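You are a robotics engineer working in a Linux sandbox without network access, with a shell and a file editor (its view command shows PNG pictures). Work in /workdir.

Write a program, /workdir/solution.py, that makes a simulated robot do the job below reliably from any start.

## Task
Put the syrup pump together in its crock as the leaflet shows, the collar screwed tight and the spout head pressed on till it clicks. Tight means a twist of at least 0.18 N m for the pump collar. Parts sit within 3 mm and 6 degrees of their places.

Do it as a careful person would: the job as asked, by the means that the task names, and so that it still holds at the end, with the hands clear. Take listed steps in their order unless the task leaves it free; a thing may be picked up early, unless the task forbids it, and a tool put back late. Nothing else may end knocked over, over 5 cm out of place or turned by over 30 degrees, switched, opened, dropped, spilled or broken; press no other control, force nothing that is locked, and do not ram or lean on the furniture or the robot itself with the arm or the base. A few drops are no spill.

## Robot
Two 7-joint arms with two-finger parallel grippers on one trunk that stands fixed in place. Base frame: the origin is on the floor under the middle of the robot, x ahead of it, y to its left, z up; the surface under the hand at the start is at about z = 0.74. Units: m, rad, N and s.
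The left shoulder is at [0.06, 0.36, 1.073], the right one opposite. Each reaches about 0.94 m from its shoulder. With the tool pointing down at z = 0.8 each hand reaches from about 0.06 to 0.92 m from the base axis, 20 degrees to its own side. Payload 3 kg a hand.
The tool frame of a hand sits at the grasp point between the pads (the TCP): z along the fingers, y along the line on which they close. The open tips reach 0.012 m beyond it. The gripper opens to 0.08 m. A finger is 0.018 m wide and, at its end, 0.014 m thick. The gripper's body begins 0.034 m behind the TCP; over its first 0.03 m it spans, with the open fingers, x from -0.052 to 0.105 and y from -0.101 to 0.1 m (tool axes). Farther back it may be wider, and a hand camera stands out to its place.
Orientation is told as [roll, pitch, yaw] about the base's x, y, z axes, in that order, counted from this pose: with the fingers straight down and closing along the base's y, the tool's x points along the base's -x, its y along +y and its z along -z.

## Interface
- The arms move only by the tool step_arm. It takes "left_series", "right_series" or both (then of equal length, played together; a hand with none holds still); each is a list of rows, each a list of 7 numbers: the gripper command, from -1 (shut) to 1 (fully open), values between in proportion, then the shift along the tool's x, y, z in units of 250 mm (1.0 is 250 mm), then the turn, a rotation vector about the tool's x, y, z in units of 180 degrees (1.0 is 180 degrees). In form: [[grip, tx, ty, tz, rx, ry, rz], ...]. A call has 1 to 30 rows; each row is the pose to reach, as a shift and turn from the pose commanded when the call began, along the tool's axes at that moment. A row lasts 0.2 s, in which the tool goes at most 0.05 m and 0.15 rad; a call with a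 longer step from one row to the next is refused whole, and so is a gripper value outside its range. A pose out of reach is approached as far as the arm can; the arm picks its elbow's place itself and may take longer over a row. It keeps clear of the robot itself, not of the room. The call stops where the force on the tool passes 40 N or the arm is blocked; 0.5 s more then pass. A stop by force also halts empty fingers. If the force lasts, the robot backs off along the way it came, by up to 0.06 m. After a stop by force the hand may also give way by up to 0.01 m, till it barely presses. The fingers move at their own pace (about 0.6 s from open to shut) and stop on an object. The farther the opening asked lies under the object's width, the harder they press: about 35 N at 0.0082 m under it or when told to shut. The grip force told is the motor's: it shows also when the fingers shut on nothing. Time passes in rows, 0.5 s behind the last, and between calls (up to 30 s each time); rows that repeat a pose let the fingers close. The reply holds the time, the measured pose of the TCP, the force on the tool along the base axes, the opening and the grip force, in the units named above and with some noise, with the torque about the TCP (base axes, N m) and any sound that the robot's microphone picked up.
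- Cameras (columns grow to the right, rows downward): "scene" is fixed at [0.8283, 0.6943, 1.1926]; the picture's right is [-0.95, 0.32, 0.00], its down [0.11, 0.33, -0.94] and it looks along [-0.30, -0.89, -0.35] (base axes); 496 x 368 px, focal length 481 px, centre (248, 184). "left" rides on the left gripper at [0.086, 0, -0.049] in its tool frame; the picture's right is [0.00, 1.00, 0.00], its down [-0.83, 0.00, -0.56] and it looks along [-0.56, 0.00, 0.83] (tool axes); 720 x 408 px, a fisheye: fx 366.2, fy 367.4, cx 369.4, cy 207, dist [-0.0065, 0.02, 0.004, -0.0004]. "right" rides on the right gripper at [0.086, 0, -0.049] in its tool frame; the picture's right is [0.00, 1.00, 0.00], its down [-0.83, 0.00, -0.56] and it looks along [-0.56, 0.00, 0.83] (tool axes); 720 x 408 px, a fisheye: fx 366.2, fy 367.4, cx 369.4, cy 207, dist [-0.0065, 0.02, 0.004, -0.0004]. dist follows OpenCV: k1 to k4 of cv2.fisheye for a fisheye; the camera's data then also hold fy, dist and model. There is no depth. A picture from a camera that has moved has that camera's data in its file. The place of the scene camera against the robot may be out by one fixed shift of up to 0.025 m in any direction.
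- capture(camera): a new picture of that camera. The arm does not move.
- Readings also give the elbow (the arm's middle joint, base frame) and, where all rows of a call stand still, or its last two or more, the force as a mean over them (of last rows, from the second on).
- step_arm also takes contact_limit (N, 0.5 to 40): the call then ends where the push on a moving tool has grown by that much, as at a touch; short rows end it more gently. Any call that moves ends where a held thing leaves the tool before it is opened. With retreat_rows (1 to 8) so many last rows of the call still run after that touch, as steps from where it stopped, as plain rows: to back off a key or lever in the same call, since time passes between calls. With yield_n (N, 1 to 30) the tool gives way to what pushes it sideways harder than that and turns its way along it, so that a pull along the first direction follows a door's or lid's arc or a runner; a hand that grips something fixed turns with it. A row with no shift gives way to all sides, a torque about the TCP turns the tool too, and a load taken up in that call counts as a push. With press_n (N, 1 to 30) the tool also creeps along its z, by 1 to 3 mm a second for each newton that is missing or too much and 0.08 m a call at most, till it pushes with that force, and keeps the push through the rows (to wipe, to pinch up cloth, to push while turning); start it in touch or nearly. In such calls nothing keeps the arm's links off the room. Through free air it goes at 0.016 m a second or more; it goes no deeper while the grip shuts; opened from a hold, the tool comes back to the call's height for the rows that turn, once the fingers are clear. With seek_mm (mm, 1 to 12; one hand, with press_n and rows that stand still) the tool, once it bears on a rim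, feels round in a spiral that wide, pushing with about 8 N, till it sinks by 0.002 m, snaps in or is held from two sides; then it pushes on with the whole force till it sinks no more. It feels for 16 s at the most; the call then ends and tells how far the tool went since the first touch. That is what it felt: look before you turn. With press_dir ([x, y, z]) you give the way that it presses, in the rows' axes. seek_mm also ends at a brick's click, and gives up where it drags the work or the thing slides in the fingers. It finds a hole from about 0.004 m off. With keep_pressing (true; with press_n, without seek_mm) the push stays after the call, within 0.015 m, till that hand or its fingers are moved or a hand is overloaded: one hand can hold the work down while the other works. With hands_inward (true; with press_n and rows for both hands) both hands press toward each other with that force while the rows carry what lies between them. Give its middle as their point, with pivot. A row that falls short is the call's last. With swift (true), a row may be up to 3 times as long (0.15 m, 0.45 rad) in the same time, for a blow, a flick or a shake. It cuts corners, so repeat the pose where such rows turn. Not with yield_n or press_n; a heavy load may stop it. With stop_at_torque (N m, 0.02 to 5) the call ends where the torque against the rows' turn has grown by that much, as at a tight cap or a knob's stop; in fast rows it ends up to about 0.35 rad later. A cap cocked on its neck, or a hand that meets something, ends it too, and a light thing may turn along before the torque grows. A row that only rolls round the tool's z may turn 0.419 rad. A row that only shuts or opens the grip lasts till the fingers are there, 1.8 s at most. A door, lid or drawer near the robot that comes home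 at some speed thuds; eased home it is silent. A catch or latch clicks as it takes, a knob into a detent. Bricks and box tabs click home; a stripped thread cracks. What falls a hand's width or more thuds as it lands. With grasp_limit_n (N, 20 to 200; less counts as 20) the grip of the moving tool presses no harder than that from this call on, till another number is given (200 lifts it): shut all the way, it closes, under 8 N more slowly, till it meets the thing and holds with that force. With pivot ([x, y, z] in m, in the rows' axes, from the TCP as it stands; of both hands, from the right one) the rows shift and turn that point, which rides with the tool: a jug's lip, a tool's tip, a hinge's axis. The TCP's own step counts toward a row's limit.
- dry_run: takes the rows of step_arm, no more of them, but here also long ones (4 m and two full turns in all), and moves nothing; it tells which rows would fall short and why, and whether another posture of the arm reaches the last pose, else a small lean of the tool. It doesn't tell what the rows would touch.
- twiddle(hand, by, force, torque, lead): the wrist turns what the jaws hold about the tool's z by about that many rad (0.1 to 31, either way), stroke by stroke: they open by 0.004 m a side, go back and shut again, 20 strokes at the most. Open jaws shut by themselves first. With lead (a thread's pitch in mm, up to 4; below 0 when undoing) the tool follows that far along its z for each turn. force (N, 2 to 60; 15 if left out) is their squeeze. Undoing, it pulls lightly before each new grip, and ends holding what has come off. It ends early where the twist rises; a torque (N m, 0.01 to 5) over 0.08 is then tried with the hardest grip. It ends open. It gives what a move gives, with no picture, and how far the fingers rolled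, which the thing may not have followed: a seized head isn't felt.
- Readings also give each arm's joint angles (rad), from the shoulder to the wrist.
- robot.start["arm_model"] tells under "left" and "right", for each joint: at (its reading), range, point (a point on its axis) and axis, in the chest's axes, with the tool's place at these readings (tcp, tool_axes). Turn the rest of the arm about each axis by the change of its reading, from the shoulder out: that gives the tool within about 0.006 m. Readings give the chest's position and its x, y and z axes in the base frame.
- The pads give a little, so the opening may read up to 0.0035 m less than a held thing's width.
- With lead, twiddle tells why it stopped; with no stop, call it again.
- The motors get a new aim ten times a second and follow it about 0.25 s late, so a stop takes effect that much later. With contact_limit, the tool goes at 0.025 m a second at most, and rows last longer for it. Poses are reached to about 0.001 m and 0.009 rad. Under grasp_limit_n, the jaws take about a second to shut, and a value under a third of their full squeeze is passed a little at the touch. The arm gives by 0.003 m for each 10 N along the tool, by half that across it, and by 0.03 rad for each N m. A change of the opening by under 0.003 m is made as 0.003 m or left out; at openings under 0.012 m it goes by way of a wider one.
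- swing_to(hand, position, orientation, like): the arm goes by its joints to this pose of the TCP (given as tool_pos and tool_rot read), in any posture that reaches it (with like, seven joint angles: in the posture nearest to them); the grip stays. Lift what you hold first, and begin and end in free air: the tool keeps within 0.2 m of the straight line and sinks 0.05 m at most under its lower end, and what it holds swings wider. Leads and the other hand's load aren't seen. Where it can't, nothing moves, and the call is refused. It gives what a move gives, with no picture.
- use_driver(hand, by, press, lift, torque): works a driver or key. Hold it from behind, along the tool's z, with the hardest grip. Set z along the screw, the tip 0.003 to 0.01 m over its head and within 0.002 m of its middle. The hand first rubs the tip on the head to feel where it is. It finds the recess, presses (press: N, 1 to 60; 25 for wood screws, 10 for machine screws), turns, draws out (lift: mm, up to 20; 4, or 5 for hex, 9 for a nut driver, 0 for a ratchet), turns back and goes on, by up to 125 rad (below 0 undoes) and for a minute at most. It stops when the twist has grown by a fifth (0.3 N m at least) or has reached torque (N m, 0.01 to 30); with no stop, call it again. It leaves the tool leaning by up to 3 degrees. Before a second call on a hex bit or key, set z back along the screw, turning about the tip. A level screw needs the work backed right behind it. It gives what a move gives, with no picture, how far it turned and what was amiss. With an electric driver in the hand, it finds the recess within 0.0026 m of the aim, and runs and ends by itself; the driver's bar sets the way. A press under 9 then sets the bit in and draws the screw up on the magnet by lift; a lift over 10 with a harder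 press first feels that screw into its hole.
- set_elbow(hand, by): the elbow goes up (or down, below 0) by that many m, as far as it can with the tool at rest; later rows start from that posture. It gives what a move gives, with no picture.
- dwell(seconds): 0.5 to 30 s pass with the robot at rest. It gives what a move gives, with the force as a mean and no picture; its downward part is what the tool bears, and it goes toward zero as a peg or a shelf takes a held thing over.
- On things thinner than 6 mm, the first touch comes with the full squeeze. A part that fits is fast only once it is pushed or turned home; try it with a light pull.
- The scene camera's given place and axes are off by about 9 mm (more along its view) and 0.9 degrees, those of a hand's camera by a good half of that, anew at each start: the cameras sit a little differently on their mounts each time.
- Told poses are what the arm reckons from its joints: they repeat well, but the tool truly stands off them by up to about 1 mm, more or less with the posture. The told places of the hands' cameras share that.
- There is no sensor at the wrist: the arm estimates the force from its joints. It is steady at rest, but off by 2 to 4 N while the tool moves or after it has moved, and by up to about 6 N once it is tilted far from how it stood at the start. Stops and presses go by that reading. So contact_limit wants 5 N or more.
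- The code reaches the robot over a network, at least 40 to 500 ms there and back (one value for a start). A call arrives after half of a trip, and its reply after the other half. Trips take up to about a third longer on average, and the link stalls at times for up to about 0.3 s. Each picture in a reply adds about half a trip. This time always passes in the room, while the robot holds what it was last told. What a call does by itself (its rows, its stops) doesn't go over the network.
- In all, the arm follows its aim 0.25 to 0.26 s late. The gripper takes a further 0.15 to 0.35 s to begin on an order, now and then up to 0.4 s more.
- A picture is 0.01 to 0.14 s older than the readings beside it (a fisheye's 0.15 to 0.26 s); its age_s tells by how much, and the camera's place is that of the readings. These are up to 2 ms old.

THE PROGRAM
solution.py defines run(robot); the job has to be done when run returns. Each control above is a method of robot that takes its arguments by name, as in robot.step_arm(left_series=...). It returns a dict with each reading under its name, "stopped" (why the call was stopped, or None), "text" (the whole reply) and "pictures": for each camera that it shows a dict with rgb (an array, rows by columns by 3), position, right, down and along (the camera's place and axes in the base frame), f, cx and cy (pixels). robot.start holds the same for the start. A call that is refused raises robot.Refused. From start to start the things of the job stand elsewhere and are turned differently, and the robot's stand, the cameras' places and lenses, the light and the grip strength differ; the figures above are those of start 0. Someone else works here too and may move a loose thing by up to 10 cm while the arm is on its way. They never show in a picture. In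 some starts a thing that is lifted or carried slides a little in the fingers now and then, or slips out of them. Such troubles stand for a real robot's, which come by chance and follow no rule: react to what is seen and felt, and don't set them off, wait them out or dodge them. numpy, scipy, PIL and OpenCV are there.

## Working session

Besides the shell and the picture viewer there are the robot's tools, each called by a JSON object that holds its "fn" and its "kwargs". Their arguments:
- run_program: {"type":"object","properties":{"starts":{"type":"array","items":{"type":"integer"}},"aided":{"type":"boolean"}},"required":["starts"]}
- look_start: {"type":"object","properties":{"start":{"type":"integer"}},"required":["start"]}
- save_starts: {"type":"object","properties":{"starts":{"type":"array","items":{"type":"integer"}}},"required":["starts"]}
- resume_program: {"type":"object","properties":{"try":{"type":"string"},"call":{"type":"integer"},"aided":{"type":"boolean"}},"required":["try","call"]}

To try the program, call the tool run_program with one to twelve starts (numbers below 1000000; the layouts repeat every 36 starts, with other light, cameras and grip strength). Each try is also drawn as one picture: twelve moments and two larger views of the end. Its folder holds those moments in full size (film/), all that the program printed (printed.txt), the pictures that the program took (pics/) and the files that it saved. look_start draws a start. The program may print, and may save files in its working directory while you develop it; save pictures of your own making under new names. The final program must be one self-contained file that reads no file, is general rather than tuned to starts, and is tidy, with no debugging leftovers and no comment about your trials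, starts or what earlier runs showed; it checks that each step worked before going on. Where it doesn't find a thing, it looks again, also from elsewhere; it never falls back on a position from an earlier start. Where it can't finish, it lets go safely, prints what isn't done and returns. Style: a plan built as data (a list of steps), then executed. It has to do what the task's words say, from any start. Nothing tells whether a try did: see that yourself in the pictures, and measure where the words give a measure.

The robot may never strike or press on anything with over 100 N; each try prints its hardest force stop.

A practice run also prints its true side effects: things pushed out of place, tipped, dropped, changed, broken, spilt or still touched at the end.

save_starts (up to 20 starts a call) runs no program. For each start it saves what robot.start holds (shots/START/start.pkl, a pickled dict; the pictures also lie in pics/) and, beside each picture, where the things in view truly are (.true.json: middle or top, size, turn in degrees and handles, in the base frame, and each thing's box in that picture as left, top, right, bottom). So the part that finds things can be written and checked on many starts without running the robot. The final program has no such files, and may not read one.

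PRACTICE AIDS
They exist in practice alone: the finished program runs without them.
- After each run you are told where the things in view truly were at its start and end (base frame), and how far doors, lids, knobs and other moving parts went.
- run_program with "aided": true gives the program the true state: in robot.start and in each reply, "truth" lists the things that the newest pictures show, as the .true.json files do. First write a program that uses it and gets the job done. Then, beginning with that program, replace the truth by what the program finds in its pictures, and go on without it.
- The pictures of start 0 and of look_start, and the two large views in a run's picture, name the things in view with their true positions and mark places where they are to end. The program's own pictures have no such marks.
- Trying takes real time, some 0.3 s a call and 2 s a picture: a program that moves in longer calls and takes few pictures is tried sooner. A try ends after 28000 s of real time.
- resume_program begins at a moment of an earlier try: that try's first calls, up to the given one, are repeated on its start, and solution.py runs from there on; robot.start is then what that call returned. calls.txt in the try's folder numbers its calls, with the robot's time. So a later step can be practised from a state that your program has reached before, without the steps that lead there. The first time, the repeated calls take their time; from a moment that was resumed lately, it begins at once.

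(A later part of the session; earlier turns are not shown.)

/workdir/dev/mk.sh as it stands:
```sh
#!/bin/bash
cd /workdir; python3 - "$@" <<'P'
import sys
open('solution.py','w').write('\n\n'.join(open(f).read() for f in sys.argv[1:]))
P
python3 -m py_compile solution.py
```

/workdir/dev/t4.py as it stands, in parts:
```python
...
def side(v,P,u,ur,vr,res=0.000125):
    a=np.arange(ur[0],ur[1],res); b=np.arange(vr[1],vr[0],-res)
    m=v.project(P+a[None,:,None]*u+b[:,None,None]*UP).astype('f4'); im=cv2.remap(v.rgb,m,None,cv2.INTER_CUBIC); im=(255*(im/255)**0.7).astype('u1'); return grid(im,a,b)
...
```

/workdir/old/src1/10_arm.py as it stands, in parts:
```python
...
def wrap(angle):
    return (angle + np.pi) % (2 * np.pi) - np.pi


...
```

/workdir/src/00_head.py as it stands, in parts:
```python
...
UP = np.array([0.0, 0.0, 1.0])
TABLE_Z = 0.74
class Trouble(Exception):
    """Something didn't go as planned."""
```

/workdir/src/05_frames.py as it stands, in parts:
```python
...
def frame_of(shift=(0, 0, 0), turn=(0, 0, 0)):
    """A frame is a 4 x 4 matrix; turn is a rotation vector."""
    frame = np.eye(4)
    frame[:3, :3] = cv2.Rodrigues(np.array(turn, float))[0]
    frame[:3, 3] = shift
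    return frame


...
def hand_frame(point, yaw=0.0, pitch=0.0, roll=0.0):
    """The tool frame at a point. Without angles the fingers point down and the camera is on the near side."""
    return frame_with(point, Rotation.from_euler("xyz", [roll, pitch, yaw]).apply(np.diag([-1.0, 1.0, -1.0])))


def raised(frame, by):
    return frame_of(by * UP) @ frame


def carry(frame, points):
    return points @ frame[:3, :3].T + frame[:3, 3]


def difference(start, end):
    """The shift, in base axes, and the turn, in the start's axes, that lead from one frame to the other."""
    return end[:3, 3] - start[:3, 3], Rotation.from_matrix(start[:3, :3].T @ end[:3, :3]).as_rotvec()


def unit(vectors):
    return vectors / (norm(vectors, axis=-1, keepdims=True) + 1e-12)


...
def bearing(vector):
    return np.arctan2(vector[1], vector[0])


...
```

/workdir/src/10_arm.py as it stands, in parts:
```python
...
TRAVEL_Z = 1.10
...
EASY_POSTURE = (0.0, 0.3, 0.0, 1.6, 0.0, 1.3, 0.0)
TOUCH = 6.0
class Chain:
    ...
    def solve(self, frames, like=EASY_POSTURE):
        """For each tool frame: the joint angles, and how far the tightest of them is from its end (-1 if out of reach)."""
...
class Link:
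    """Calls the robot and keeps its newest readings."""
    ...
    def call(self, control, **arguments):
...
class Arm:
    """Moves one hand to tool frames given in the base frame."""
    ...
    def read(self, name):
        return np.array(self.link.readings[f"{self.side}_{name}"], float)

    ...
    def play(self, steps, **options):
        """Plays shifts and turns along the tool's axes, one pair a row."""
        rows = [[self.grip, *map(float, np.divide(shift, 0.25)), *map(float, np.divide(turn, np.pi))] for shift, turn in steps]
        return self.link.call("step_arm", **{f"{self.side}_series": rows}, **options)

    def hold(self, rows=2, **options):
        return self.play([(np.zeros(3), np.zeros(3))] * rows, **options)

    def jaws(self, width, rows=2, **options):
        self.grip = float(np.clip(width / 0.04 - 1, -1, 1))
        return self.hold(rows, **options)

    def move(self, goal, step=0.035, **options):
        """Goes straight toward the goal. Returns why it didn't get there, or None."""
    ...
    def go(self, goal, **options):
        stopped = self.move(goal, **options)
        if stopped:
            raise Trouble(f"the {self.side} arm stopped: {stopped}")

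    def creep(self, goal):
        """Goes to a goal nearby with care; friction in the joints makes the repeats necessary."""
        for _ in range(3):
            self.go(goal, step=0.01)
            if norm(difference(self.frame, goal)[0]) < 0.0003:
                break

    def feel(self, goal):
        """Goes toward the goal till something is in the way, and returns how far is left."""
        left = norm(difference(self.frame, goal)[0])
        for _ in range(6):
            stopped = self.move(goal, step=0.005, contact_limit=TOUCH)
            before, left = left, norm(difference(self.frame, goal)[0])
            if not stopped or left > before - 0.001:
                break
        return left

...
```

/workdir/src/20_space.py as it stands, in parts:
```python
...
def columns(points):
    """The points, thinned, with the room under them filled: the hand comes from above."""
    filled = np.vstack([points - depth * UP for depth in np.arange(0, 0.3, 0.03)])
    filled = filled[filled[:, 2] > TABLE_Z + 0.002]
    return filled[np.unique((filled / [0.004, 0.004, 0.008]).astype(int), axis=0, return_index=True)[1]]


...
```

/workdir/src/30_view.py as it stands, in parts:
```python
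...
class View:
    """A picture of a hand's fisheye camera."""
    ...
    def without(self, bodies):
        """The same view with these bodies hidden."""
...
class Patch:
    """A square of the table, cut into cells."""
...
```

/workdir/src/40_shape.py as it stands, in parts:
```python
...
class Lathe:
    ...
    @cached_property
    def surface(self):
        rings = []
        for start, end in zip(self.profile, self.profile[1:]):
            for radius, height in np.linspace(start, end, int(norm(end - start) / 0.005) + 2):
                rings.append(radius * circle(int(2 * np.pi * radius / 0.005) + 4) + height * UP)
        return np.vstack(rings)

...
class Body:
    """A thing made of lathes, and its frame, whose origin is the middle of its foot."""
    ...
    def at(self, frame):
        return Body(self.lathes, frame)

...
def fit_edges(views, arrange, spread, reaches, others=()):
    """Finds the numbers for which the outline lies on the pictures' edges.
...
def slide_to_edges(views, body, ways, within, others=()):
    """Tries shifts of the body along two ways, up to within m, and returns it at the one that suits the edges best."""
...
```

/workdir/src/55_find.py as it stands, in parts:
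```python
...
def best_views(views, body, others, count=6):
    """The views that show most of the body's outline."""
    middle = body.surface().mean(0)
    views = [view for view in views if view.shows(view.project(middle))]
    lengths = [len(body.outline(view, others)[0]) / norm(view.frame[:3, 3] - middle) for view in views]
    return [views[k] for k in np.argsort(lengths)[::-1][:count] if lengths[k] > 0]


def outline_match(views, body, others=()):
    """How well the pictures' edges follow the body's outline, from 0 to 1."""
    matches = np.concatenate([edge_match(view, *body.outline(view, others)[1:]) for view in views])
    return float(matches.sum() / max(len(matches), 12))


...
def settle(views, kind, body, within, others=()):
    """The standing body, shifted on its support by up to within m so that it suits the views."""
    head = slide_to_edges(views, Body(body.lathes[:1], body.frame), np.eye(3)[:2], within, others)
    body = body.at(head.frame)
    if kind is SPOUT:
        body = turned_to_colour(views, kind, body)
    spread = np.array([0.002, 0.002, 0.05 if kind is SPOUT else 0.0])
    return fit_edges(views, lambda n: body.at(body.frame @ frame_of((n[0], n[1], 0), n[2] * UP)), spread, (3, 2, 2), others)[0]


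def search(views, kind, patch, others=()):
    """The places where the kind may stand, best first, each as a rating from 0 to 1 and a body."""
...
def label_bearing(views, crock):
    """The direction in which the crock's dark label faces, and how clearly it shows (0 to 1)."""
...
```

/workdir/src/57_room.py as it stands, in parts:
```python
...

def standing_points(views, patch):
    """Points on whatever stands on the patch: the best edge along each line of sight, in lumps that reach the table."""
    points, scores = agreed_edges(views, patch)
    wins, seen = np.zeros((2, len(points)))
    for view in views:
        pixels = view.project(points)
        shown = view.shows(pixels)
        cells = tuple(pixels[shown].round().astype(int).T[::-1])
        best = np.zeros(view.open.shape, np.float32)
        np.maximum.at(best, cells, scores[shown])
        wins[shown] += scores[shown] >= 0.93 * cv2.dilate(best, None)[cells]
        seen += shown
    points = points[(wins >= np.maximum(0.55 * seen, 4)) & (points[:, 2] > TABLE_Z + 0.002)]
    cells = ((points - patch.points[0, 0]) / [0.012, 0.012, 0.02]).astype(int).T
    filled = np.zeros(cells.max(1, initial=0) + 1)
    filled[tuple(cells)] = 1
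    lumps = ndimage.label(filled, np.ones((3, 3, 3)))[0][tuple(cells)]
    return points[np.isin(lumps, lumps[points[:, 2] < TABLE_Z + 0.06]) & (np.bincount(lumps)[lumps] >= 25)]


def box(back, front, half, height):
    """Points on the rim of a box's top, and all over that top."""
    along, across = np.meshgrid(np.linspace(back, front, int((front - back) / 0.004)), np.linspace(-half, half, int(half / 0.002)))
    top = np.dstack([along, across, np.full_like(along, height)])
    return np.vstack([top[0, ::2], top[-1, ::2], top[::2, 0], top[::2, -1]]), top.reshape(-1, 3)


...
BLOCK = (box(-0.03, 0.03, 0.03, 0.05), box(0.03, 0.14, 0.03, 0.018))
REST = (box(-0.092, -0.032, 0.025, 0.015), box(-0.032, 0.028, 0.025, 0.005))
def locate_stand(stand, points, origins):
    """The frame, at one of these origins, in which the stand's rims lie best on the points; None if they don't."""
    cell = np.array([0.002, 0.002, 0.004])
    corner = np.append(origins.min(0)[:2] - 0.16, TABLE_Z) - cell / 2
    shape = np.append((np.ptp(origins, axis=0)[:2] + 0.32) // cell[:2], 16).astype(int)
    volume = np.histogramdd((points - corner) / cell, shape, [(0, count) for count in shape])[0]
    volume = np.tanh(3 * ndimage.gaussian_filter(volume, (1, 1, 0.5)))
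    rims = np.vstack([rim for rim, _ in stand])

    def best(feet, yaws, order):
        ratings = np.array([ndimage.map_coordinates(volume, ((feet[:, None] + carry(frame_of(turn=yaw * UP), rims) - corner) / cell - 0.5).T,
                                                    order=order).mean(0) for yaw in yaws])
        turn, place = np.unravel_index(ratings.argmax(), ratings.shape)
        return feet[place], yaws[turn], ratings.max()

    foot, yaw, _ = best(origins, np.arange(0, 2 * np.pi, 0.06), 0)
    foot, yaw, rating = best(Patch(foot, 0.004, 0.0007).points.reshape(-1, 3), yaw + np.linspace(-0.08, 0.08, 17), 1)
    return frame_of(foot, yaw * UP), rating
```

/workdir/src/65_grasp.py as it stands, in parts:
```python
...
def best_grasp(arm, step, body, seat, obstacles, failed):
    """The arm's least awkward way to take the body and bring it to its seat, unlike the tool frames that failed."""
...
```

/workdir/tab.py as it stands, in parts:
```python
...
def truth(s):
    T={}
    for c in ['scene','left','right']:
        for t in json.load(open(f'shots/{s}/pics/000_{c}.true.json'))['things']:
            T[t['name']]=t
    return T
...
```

```bash
cd /workdir; python3 - <<'P'
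import re
p='src/10_arm.py'; s=open(p).read()
a=s.index('    def feel(self'); 
s=s[:a]+'''    def feel(self, goal, near=0.002):
        """Goes toward the goal till it is that near or something is in the way, and returns how far is left."""
        left, progress = norm(difference(self.frame, goal)[0]), np.inf
        while left > near and progress > 0.0025:
            shift = difference(self.frame, goal)[0]
            self.move(frame_of(shift * (min(0.06 / left, 1) - 1)) @ goal, step=0.002, contact_limit=TOUCH)
            progress = left - norm(difference(self.frame, goal)[0])
            left -= progress
        return left

    def nearest_in_reach(self, frame, like=EASY_POSTURE):
        """The frame, drawn toward the shoulder as far as it has to be, and the joint angles for it."""
        inward = unit((self.shoulder - frame[:3, 3]) * [1, 1, 0])
        frames = np.array([frame_of(by * inward) @ frame for by in np.arange(0, 0.4, 0.01)])
        angles, slack = self.chain.solve(frames, like)
        best = np.minimum(slack, 0.35).argmax()
        return frames[best], angles[best]

    def overhead(self, frame, like):
        return self.nearest_in_reach(raised(frame, max(TRAVEL_Z - frame[2, 3], 0)), like)

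    def rise(self):
        if self.frame[2, 3] < TRAVEL_Z - 0.03:
            self.go(self.overhead(self.frame, self.read("joint angles"))[0])

    def swing(self, goal, like=EASY_POSTURE):
        """Rises, and swings over the things on the table till it is over the goal."""
        self.rise()
        above, angles = self.overhead(goal, like)
        roll_pitch_yaw = Rotation.from_matrix(above[:3, :3] @ hand_frame(np.zeros(3))[:3, :3]).as_euler("xyz")
        reply = self.link.call("swing_to", hand=self.side, position=above[:3, 3].tolist(),
                               orientation=roll_pitch_yaw.tolist(), like=angles.tolist())
        if reply["stopped"]:
            raise Trouble(f"the {self.side} arm stopped: {reply['stopped']}")

    def park(self):
        place = np.array([0.38, 0.5 * self.outward, TRAVEL_Z + 0.02])
        if norm(self.frame[:3, 3] - place) > 0.03:
            self.swing(hand_frame(place))

    def facing(self, point):
        """The yaw at which the wrist is near the middle of its range when the hand is over the point."""
        return bearing(point - self.shoulder) - 0.5 * self.outward
'''
open(p,'w').write(s)
p='src/40_shape.py'; s=open(p).read()
s=s.replace('''    def surface(self):
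        return np.vstack([carry(self.frame''','''    def joined(self, other):
        """This body with the other one fixed to it."""
        added = [copy(lathe) for lathe in other.lathes]
        for lathe in added:
            lathe.seat = inv(self.frame) @ other.frame @ lathe.seat
        return Body((*self.lathes, *added), self.frame)

    def surface(self):
        return np.vstack([carry(self.frame''')
open(p,'w').write(s)
p='src/55_find.py'; s=open(p).read()
s=s.replace('''    head = slide_to_edges(views, Body(body.lathes[:1], body.frame), np.eye(3)[:2], within, others)
    body = body.at(head.frame)
''','''    head = Body(body.lathes[:1], body.frame) if kind is SPOUT else body
    body = body.at(slide_to_edges(views, head, np.eye(3)[:2], within, others).frame)
''')
open(p,'w').write(s)
p='src/57_room.py'; s=open(p).read()
s=s.replace("lie best on the points; None if they don't.","lie best on the points, and how well (0 to 1).")
open(p,'w').write(s)
P
cat > src/70_scene.py <<'E'
# ---------------------------------------------------------------- keeping track of the table

# Where the hands look from: x, y and pitch. A sweep counts from the crock, with y toward the arm's own side.
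FIRST_LOOKS = [(0.56, 0.2, 0.5), (0.56, -0.2, 0.5), (0.4, -0.4, 0.4), (0.4, 0.4, 0.4), (0.4, 0.05, 0.2), (0.7, 0.05, 0.3)]
SWEEP = [(-0.22, 0.22, 0.4), (-0.06, 0.22, 0.45), (0.1, 0.22, 0.1), (0.1, 0.04, 0.1), (-0.06, 0.04, 0.45), (-0.22, 0.04, 0.4)]


class Scene:
    """Looks through the hands' cameras, and keeps what they have shown."""

    def __init__(self, link):
        self.link = link
        self.arms = Arm(link, "left"), Arm(link, "right")
        self.crock = Body(CROCK.lathes, np.eye(4))  # with the parts fitted so far; its x axis points to the label
        self.loose = {}  # the parts that wait, by kind
        self.stands = self.clutter = np.zeros((0, 3))

    def look(self, arm):
        return View(self.link.call("capture", camera=arm.side)["pictures"][arm.side], arm)

    def swing(self, arm, frame, like=EASY_POSTURE):
        for other in self.arms:
            if other is not arm:
                other.park()
        arm.swing(frame, like)

    def look_from(self, arm, frame):
        frame = arm.nearest_in_reach(frame)[0]
        self.swing(arm, frame)
        if frame[2, 3] < TRAVEL_Z - 0.005:
            arm.go(frame)
        return self.look(arm)

    def find_crock(self):
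        views = []
        for x, y, pitch in FIRST_LOOKS:
            views.append(self.look_from(self.arms[y < 0], hand_frame((x, y, TRAVEL_Z), pitch=pitch)))
            for colour, outline, body in search(views, CROCK, Patch((0.6, 0), 0.55, 0.004))[:1] if len(views) > 1 else []:
                if colour > 0.18 and outline > 0.26:
                    self.crock = self.crock.at(body.frame)
                    return
        raise Trouble("the crock is not to be seen")

    def sweep(self, arm):
        x, y, _ = self.crock.foot
        return [self.look_from(arm, hand_frame((max(x + ahead, 0.33), y + aside * arm.outward, TRAVEL_Z - 0.02), pitch=pitch))
                for ahead, aside, pitch in SWEEP]

    def calibrate(self, arm):
        """Works out how the arm's camera sits, from views of the crock all round; returns the views."""
        views, (x, y, _) = self.sweep(arm), self.crock.foot
        for z, turn in ((1.07, -1.9), (1.07, 0), (1.07, 1.9), (0.93, 1.9), (0.93, 0), (0.93, -1.9)):
            views.append(self.look_from(arm, hand_frame((x, y, z), arm.facing(self.crock.foot) + turn)))

        def arrange(numbers):
            arm.mount = frame_of(numbers[2:5], numbers[5:])
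            return self.crock.at(frame_of((*numbers[:2], 0)) @ self.crock.frame)

        crock, share = fit_edges(views, arrange, np.repeat([0.0033, 0.0013, 0.0027], (2, 3, 3)), (24, 16, 10, 6, 4, 2, 2))
        note("calibrated", arm.side, share, crock.foot)
        if share < 0.45:
            raise Trouble(f"the {arm.side} camera's views of the crock don't agree")
        self.crock = crock
        return views

    def survey(self, kinds, views):
        """Finds the crock, these kinds of parts and whatever else stands about in the views."""
        crock = settle(best_views(views, self.crock, ()), CROCK, self.crock, 0.008)
        self.crock = crock.at(frame_of(crock.foot, label_bearing(views, crock)[0] * UP))
        self.loose = {}
        for kind in kinds:
            for colour, outline, body in search(views, kind, Patch(crock.foot, 0.42, 0.002), (crock,))[:1]:
                note("found", kind.name, colour, outline, body.foot)
                if outline > 0.35 and colour * outline > 0.15:
                    self.loose[kind] = body
        bodies = [crock, *self.loose.values()]
        points = standing_points([view.without(bodies) for view in views], Patch(crock.foot, 0.48, 0.0025))
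        self.stands = stand_tops(points, crock.foot, self.loose.get(SEAL))
        self.clutter = clutter_among(points, np.vstack([self.stands, *(body.surface() for body in bodies)]))

    def others(self, kind):
        return [self.crock, *(body for other, body in self.loose.items() if other is not kind)]

    def obstacles(self, kind):
        """The solid points and the clutter that a hand has to avoid when it fetches this kind."""
        return columns(np.vstack([self.stands, *(body.surface() for body in self.others(kind))])), columns(self.clutter)

    def seat(self, step, spin=0.0):
        return self.crock.frame @ frame_of(step.seat * UP, spin * UP)
E
cat >> src/57_room.py <<'E'


def stand_tops(points, middle, seal):
    """Points on the tops of the stands that show among the standing points."""
    origins = Patch(middle, 0.48, 0.004).points.reshape(-1, 3)
    level = points[np.abs(points[:, 2] - TABLE_Z - 0.05) < 0.003]
    candidates = [(BLOCK, origins[cKDTree(level[:, :2]).query(origins[:, :2], distance_upper_bound=0.022)[0] < 1])]
    if seal:
        candidates.append((REST, (seal.foot - SEAL.stand * UP)[None]))
    tops = [np.zeros((0, 3))]
    for stand, origins in candidates:
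        frame, rating = locate_stand(stand, points, origins) if len(origins) else (None, 0)
        note("stand", len(stand[0][0]), rating)
        if rating > 0.18:
            tops += [carry(frame, top) for _, top in stand]
    return np.vstack(tops)


def clutter_among(points, known):
    """The points that belong to nothing known, without small lumps. What is tall may go on above what was seen."""
    points = points[cKDTree(known[:, :2]).query(points[:, :2])[0] > 0.018]
    points = points[lumps_of(points)[1] >= 120]
    tall = points[points[:, 2] > TABLE_Z + 0.16]
    return np.vstack([points, tall * [1, 1, 0] + (TABLE_Z + 0.28) * UP])
E
python3 - <<'P'
p='/workdir/src/57_room.py'; s=open(p).read()
a=s.index('    cells = ((points - patch.points[0, 0])'); b=s.index('def box(')
s=s[:a]+'''    lumps, sizes = lumps_of(points)
    return points[np.isin(lumps, lumps[points[:, 2] < TABLE_Z + 0.06]) & (sizes >= 25)]


'''+s[b:]
s=s.replace('def standing_points(','''def lumps_of(points):
    """For each point, the number of the lump that it belongs to, and that lump's size."""
    cells = ((points - points.min(0, initial=1)) / [0.012, 0.012, 0.02]).astype(int).T
    filled = np.zeros(cells.max(1, initial=0) + 1)
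    filled[tuple(cells)] = 1
    lumps = ndimage.label(filled, np.ones((3, 3, 3)))[0][tuple(cells)]
    return lumps, np.bincount(lumps)[lumps]


def standing_points(''')
open(p,'w').write(s)
P
cat > src/80_job.py <<'E'
# ---------------------------------------------------------------- the job


def seen_in_hand(view, body):
    """The held body where the view shows it: it may have slid or tipped between the fingers."""
    axes = view.hand[:3, :3].T
    body = slide_to_edges([view], body, axes[[0, 2]], 0.004)
    held = inv(view.hand) @ body.frame
    spread = np.array([0.0007, 0.0002, 0.0003, 0.002, 0.005])
    return fit_edges([view], lambda n: body.at(view.hand @ frame_of(n[:3], (*n[3:], 0)) @ held), spread, (3, 2, 2))


class Job:
    def __init__(self, robot):
        self.link = Link(robot)
        self.scene = Scene(self.link)
        self.to_do = list(PLAN)

    def prepare(self):
        scene = self.scene
        for arm in sorted(scene.arms, key=lambda arm: -abs(arm.frame[1, 3])):
            arm.park()
        scene.find_crock()
        scene.survey([step.kind for step in self.to_do], [view for arm in scene.arms[::-1] for view in scene.calibrate(arm)])

    def look_again(self):
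        scene = self.scene
        scene.find_crock()
        scene.survey([step.kind for step in self.to_do], [view for arm in scene.arms[::-1] for view in scene.sweep(arm)])

    def confirm(self, arm, kind):
        """Looks at a waiting part from close by."""
        scene = self.scene
        views, others = [scene.look(arm)], scene.others(kind)
        body = settle(views, kind, scene.loose[kind], 0.005, others)
        match = outline_match(views, body, others)
        note("confirm", kind.name, match, body.foot, truth=(kind, body))
        if match < 0.3:
            raise Trouble(f"the {kind.name} is not where it was")
        scene.loose[kind] = body
        return body

    def take(self, step, failed):
        scene, kind = self.scene, step.kind
        if kind not in scene.loose:
            raise Trouble(f"the {kind.name} is not to be seen")
        grasps = [best_grasp(arm, step, scene.loose[kind], scene.seat(step), scene.obstacles(kind), failed) for arm in scene.arms]
        if not any(grasps):
            raise Trouble(f"the {kind.name} is out of reach")
        grasp = min(filter(None, grasps), key=lambda grasp: grasp.cost)
        arm, taking = grasp.arm, scene.loose[kind].frame @ inv(grasp.held)
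        note("grasp", kind.name, arm.side, grasp.cost, np.degrees(np.arccos(min(1, -taking[2, 2]))))
        scene.swing(arm, taking, grasp.taking_posture)
        arm.jaws(step.gape)
        arm.go(raised(taking, HOVER))
        taking = self.confirm(arm, kind).frame @ inv(grasp.held)
        failed.append(taking)
        arm.feel(raised(taking, 0.035))
        taking = self.confirm(arm, kind).frame @ inv(grasp.held)
        arm.creep(raised(taking, 0.035))
        if arm.feel(taking) > 0.003:
            raise Trouble(f"something is in the hand's way at the {kind.name}")
        arm.creep(taking)
        arm.jaws(0, 4)
        note("shut", kind.name, arm.opening)
        part = scene.loose.pop(kind)
        grasp.held = inv(arm.frame) @ part.frame
        for _ in range(8 if step.soft else 0):
            if arm.opening > 0.03:
                arm.move(raised(arm.frame, 0.0017))
                arm.hold(2)
        arm.go(raised(taking, 0.02), step=0.005)
        note("lifted", kind.name, arm.opening)
        if abs(arm.opening - step.width) > 0.003:
            raise Trouble(f"the fingers don't hold the {kind.name}")
        arm.go(raised(taking, HOVER))
        return grasp

    def aim(self, step, grasp, within):
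        """Looks at the crock and the held part, and returns the tool frame that brings the part to its seat."""
        scene, arm = self.scene, grasp.arm
        view = scene.look(arm)
        part = Body(step.kind.lathes, view.hand @ grasp.held)
        if step.soft:
            view = view.without([part])
        else:
            seen, share = seen_in_hand(view, part)
            note("in hand", step.kind.name, share, difference(part.frame, seen.frame)[0] @ view.hand[:3, :3] * 1e3,
                 np.degrees(difference(part.frame, seen.frame)[1]), truth=(step.kind, seen))
            part = seen
            grasp.held = inv(view.hand) @ part.frame
        crock = settle([view], CROCK, scene.crock, within, (part,))
        match = outline_match([view], crock, (part,))
        note("crock", match, (crock.foot - scene.crock.foot) * 1e3, truth=(CROCK, crock))
        if match < 0.3:
            raise Trouble("the crock is not where it was")
        scene.crock = crock
        return scene.seat(step, grasp.spin) @ inv(grasp.held)

    def bring(self, step, grasp):
        scene, arm = self.scene, grasp.arm
        entry = scene.crock.surface()[:, 2].max() - scene.seat(step)[2, 3]
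        home = scene.seat(step, grasp.spin) @ inv(grasp.held)
        scene.swing(arm, home, grasp.putting_posture)
        home = self.aim(step, grasp, 0.008)
        arm.go(raised(home, entry + 0.02))
        home = self.aim(step, grasp, 0.004)
        arm.creep(raised(home, entry + 0.004))
        beyond = 0 if step.finish == "drop" else 0.004
        left = arm.feel(raised(home, step.short - beyond), beyond + 0.0015)
        note("lowered", step.kind.name, (left - beyond) * 1e3, (arm.frame - home)[:2, 3] * 1e3)
        if left > beyond + 0.003:
            raise Trouble(f"the {step.kind.name} doesn't go in")

    def let_go(self, arm, width):
        arm.move(raised(arm.frame, 0.001))
        arm.jaws(width, 3)
        arm.go(raised(arm.frame, 0.06), step=0.015)

    def screw(self, step, arm):
        scene = self.scene
        self.let_go(arm, step.gape)
        grip = hand_frame(scene.seat(step)[:3, 3] + (step.short + step.tips + 0.012) * UP, arm.facing(scene.crock.foot))
        scene.swing(arm, grip)
        arm.go(raised(grip, 0.03))
        arm.creep(grip)
        for _ in range(10):
            reply = self.link.call("twiddle", hand=arm.side, by=3.0, force=30, torque=0.08, lead=3)
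            note("twiddle", reply["fingers rolled"], reply["stopped"], arm.frame[:3, 3], truth=(COLLAR, None))
            if reply["stopped"]:
                break
        arm.jaws(0, 4, grasp_limit_n=200)
        arm.hold(10, press_n=20)
        reply = arm.play([(np.zeros(3), 0.015 * k * UP) for k in range(1, 16)], press_n=20, stop_at_torque=0.45)
        note("tight", reply["stopped"], arm.read("moment"), truth=(COLLAR, None))

    def press(self, step, arm):
        for force in (10, 20, 25, 30):
            reply = arm.hold(10, press_n=force, press_dir=(-UP @ arm.frame[:3, :3]).tolist())
            note("press", force, arm.frame[:3, 3], reply.get("heard"))
            if "snap" in reply["text"]:
                return
        raise Trouble("the spout head doesn't click")

    def inspect(self, step, arm):
        scene = self.scene
        views = [scene.look(arm)]
        lens = inv(views[0].hand) @ views[0].frame
        tilted = hand_frame(np.zeros(3), arm.facing(scene.crock.foot), 0.45)
        views.append(scene.look_from(arm, frame_of(scene.crock.foot + 0.31 * UP - (tilted @ lens)[:3, 3]) @ tilted))
        part = Body(step.kind.lathes, scene.seat(step))
        crock = settle(views, CROCK, scene.crock, 0.008, (part,))
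        scene.crock = crock
        part = Body(step.kind.lathes, scene.seat(step))
        seen, share = fit_edges(views, lambda n: part.at(part.frame @ frame_of(n[:3], n[3:])),
                                np.array([0.001, 0.001, 0.001, 0.02, 0.02, 0.02]), (6, 4, 2, 2), (crock,))
        shift, turn = difference(part.frame, seen.frame)
        note("inspect", step.kind.name, share, shift * 1e3, np.degrees(turn), truth=(step.kind, seen))
        if step.finish != "drop":
            scene.crock = crock.joined(part)

    def face_label(self):
        scene = self.scene
        crock = scene.crock
        spot = crock.foot + 0.13 * crock.frame[:3, 0] + 0.32 * UP
        arm = min(scene.arms, key=lambda arm: abs(wrap(bearing(-crock.frame[:3, 0]) - arm.facing(spot))))
        views = [scene.look_from(arm, hand_frame(spot, bearing(-crock.frame[:3, 0])))]
        crock = settle(views, CROCK, crock, 0.004)
        angle, clear = label_bearing(views, crock)
        scene.crock = crock.at(frame_of(crock.foot, angle * UP))
        note("label", np.degrees(angle), clear, truth=(CROCK, scene.crock))

    def fit(self, step, failed):
        if step.kind is SPOUT:
            self.face_label()
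        grasp = self.take(step, failed)
        self.bring(step, grasp)
        if step.finish == "screw":
            self.screw(step, grasp.arm)
        elif step.finish == "press":
            self.press(step, grasp.arm)
        self.let_go(grasp.arm, step.gape)
        self.inspect(step, grasp.arm)

    def work(self):
        self.prepare()
        while self.to_do:
            step, failed = self.to_do[0], []
            for attempt in range(3):
                try:
                    self.fit(step, failed)
                    break
                except Trouble as trouble:
                    note("TROUBLE", trouble, truth=(step.kind, None))
                    for arm in self.scene.arms:
                        if 0.003 < arm.opening and arm.grip == -1:
                            raise
                        arm.rise()
                        arm.jaws(0.08)
                    self.look_again()
            else:
                raise Trouble("gave up")
            self.to_do.pop(0)
        for arm in self.scene.arms:
            arm.park()


def run(robot):
    job = Job(robot)
    try:
        job.work()
    except Trouble as trouble:
        print(f"Not done: {', '.join(step.kind.name for step in job.to_do)} ({trouble}).")
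E
cat > dev/hook.py <<'E'
# ---- dev hook
import pickle as _pk, time as _time
np.set_printoptions(precision=4, suppress=True, linewidth=200)
_KN = {'crock': 'syrup crock', 'neck seal': 'neck seal', 'barrel': 'pump barrel', 'ball': 'valve ball', 'spring': 'pump spring', 'plunger': 'pump plunger', 'portion ring': 'portion ring', 'collar': 'pump collar', 'spout head': 'spout head'}
_G = dict(link=None, n=0, T={}, views=[], notes=[], job=None, quiet=[])
def _fmt(x):
    if isinstance(x, (float, np.floating)): return f'{x:.4g}'
    if isinstance(x, np.ndarray): return str(np.round(x, 4 if np.abs(x).max() < 1.5 and x.size == 3 and abs(x[2]) > 0.7 and abs(x[0]) > 0.2 else 1).tolist())
    return str(x)
def note(*a, truth=None):
    L = _G['link']; s = f"[{_G['n']}|{L.readings['clock']:.0f}|v{len(_G['views'])-1}] " + ' '.join(map(_fmt, a))
    if truth and _KN[truth[0].name] in _G['T']:
        t = _G['T'][_KN[truth[0].name]]; s += f" || T {t['centre']} tilt {t['tilt']} yaw {t['yaw']} z {t['foot_top_z']}"
        if truth[1] is not None:
            b = truth[1]; h = t['size'][2] / 2; c = carry(b.frame, np.array([0.028 if truth[0] is SPOUT else 0, 0, h])); s += f" err {np.round((c - t['centre']) * 1e3, 1).tolist()}"
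            if truth[0] in (SPOUT, CROCK): s += f" dyaw {np.degrees(wrap(bearing(b.frame[:3, 0]) - np.radians(t['yaw'] - 90))):.1f}"
    _G['notes'].append(s); open('log.txt', 'a').write(s + '\n')
    if a[0] in ('TROUBLE', 'MOVED'): print(s[:200])
_call = Link.call
def _logged(self, control, **kw):
    _G['link'] = self; _G['n'] += 1; r = _call(self, control, **kw)
    for t in r.get('truth') or []:
        o = _G['T'].get(t['name']); _G['T'][t['name']] = t
        if o and norm(np.subtract(o['centre'], t['centre'])) > 0.004 and max(o['foot_top_z'][0], t['foot_top_z'][0]) < 0.757: note('MOVED', t['name'], o['centre'], t['centre'], t['tilt'])
    hs = [h for h in ('left', 'right') if h + '_series' in kw or kw.get('hand') == h]
    if r.get('stopped') or r.get('heard'): note('  stop', control, str(r.get('stopped'))[:110], r.get('heard'), *[np.array(r[h + k], float) for h in hs for k in ('_tool_pos', '_wrist_force')], *[r[h + '_opening'] for h in hs])
    if control == 'capture':
        h = kw['camera']; L = self.readings; p = dict(r['pictures'][h]); p['rgb'] = cv2.imencode('.png', p['rgb'])[1]
        _G['views'].append(dict(pic=p, hand=h, pose=np.r_[L[h + '_tool_pos'], L[h + '_tool_rot']], w=L[h + '_opening'], q=L[h + '_joint angles'], T={k: v for k, v in _G['T'].items()}, n=_G['n']))
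    return r
Link.call = _logged
_init = Job.__init__
def _newinit(self, robot): _init(self, robot); _G['job'] = self
Job.__init__ = _newinit
_run = run
def run(robot):
    t0 = _time.process_time()
    try: _run(robot)
    finally:
        J = _G['job']
        _pk.dump(dict(views=_G['views'], mounts={a.side: a.mount for a in J.scene.arms}, notes=_G['notes']), open('views.pkl', 'wb'))
        print('cpu', round(_time.process_time() - t0), 'calls', _G['n'], 'views', len(_G['views']))
E
cat > dev/b.sh <<'E'
#!/bin/bash
cd /workdir; dev/mk.sh src/*.py dev/hook.py "$@"
E
chmod +x dev/b.sh; dev/b.sh; python3 -c "import solution"; grep -n "heard" runs/021_start27/printed.txt | head -3
```

```text
19:[408] press 25 p=[0.6358, 0.003, 0.9401] F=[-5.3, -4.0, 25.7] Mz=-0.06 w=0.0343 g=27.4 heard: snap
```

{"fn": "run_program", "kwargs": {"starts": [0,27], "aided": true}}

```text
start 0: the program ran to its end; ended at 797 s after 450 calls; force stops 1, the hardest at 40 N; side effects: none; picture: runs/032_start0/film.png
truly, at the start (base frame, m): neck seal middle [0.568, 0.063, 0.759], turned -125.0 degrees; pump barrel middle [0.878, 0.013, 0.796], turned -125.0 degrees; valve ball middle [0.709, 0.101, 0.748], turned 151.0 degrees; pump spring middle [0.726, 0.143, 0.765], turned 23.0 degrees; pump plunger middle [0.737, -0.151, 0.779], turned -150.0 degrees; portion ring middle [0.45, -0.054, 0.747], turned 19.0 degrees; pump collar middle [0.492, -0.152, 0.752], turned -26.0 degrees; spout head middle [0.37, -0.149, 0.755], turned -152.0 degrees; valve rest middle [0.587, 0.089, 0.75], turned -125.0 degrees; syrup crock middle [0.601, -0.106, 0.809], turned -135.0 degrees
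truly, at the end (base frame, m): pump plunger middle [0.601, -0.106, 0.89], turned -137.0 degrees; portion ring middle [0.45, -0.054, 0.747], turned 19.0 degrees; pump collar middle [0.601, -0.106, 0.879], turned 52.0 degrees; spout head middle [0.37, -0.149, 0.755], turned -152.0 degrees; syrup crock middle [0.601, -0.106, 0.809], turned -135.0 degrees; valve rest middle [0.589, 0.087, 0.75], turned -124.0 degrees
[266|414|v56] MOVED pump collar [0.492, -0.152, 0.752] [0.524, -0.24, 0.752] 0
[267|414|v57] TROUBLE the collar is not where it was || T [0.524, -0.24, 0.752] tilt 0 yaw -20.0 z [0.74, 0.764]
[360|699|v75] TROUBLE the right arm stopped: it fell short || T [0.601, -0.106, 0.879] tilt 0 yaw 52.0 z [0.867, 0.891]
[406|750|v89] TROUBLE the collar is not to be seen || T [0.601, -0.106, 0.879] tilt 0 yaw 52.0 z [0.867, 0.891]
Not done: collar, portion ring, spout head (gave up).
cpu 34 calls 450 views 104

start 27: the program ran to its end; ended at 823 s after 448 calls; force stops 1, the hardest at 44 N; side effects: none; picture: runs/032_start27/film.png
truly, at the start (base frame, m): neck seal middle [0.676, 0.215, 0.759], turned -109.0 degrees; pump barrel middle [0.73, 0.154, 0.796], turned 41.0 degrees; valve ball middle [0.502, 0.066, 0.748], turned -25.0 degrees; pump spring middle [0.845, 0.256, 0.765], turned -25.0 degrees; pump plunger middle [0.783, 0.223, 0.779], turned -146.0 degrees; portion ring middle [0.311, -0.032, 0.747], turned -67.0 degrees; pump collar middle [0.54, -0.265, 0.752], turned 128.0 degrees; spout head middle [0.425, -0.142, 0.755], turned -65.0 degrees; valve rest middle [0.687, 0.245, 0.75], turned -109.0 degrees; syrup pump leaflet middle [0.816, -0.254, 0.873], turned -139.0 degrees; syrup crock middle [0.636, 0.0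, 0.809], turned -135.0 degrees; drying block middle [0.795, 0.131, 0.765], turned -135.0 degrees
truly, at the end (base frame, m): pump plunger middle [0.637, -0.002, 0.887], turned -118.0 degrees; portion ring middle [0.311, -0.032, 0.747], turned -67.0 degrees; pump collar middle [0.638, -0.002, 0.876], turned -119.0 degrees; spout head middle [0.425, -0.142, 0.755], turned -65.0 degrees; syrup crock middle [0.638, -0.002, 0.809], turned -135.0 degrees
[314|671|v61] TROUBLE the right arm stopped: it fell short || T [0.638, -0.002, 0.876] tilt 0 yaw -119.0 z [0.864, 0.888]
[360|724|v75] TROUBLE the collar is not to be seen || T [0.638, -0.002, 0.876] tilt 0 yaw -119.0 z [0.864, 0.888]
[404|772|v89] TROUBLE the collar is not to be seen || T [0.638, -0.002, 0.876] tilt 0 yaw -119.0 z [0.864, 0.888]
Not done: collar, portion ring, spout head (gave up).
cpu 33 calls 448 views 104
```

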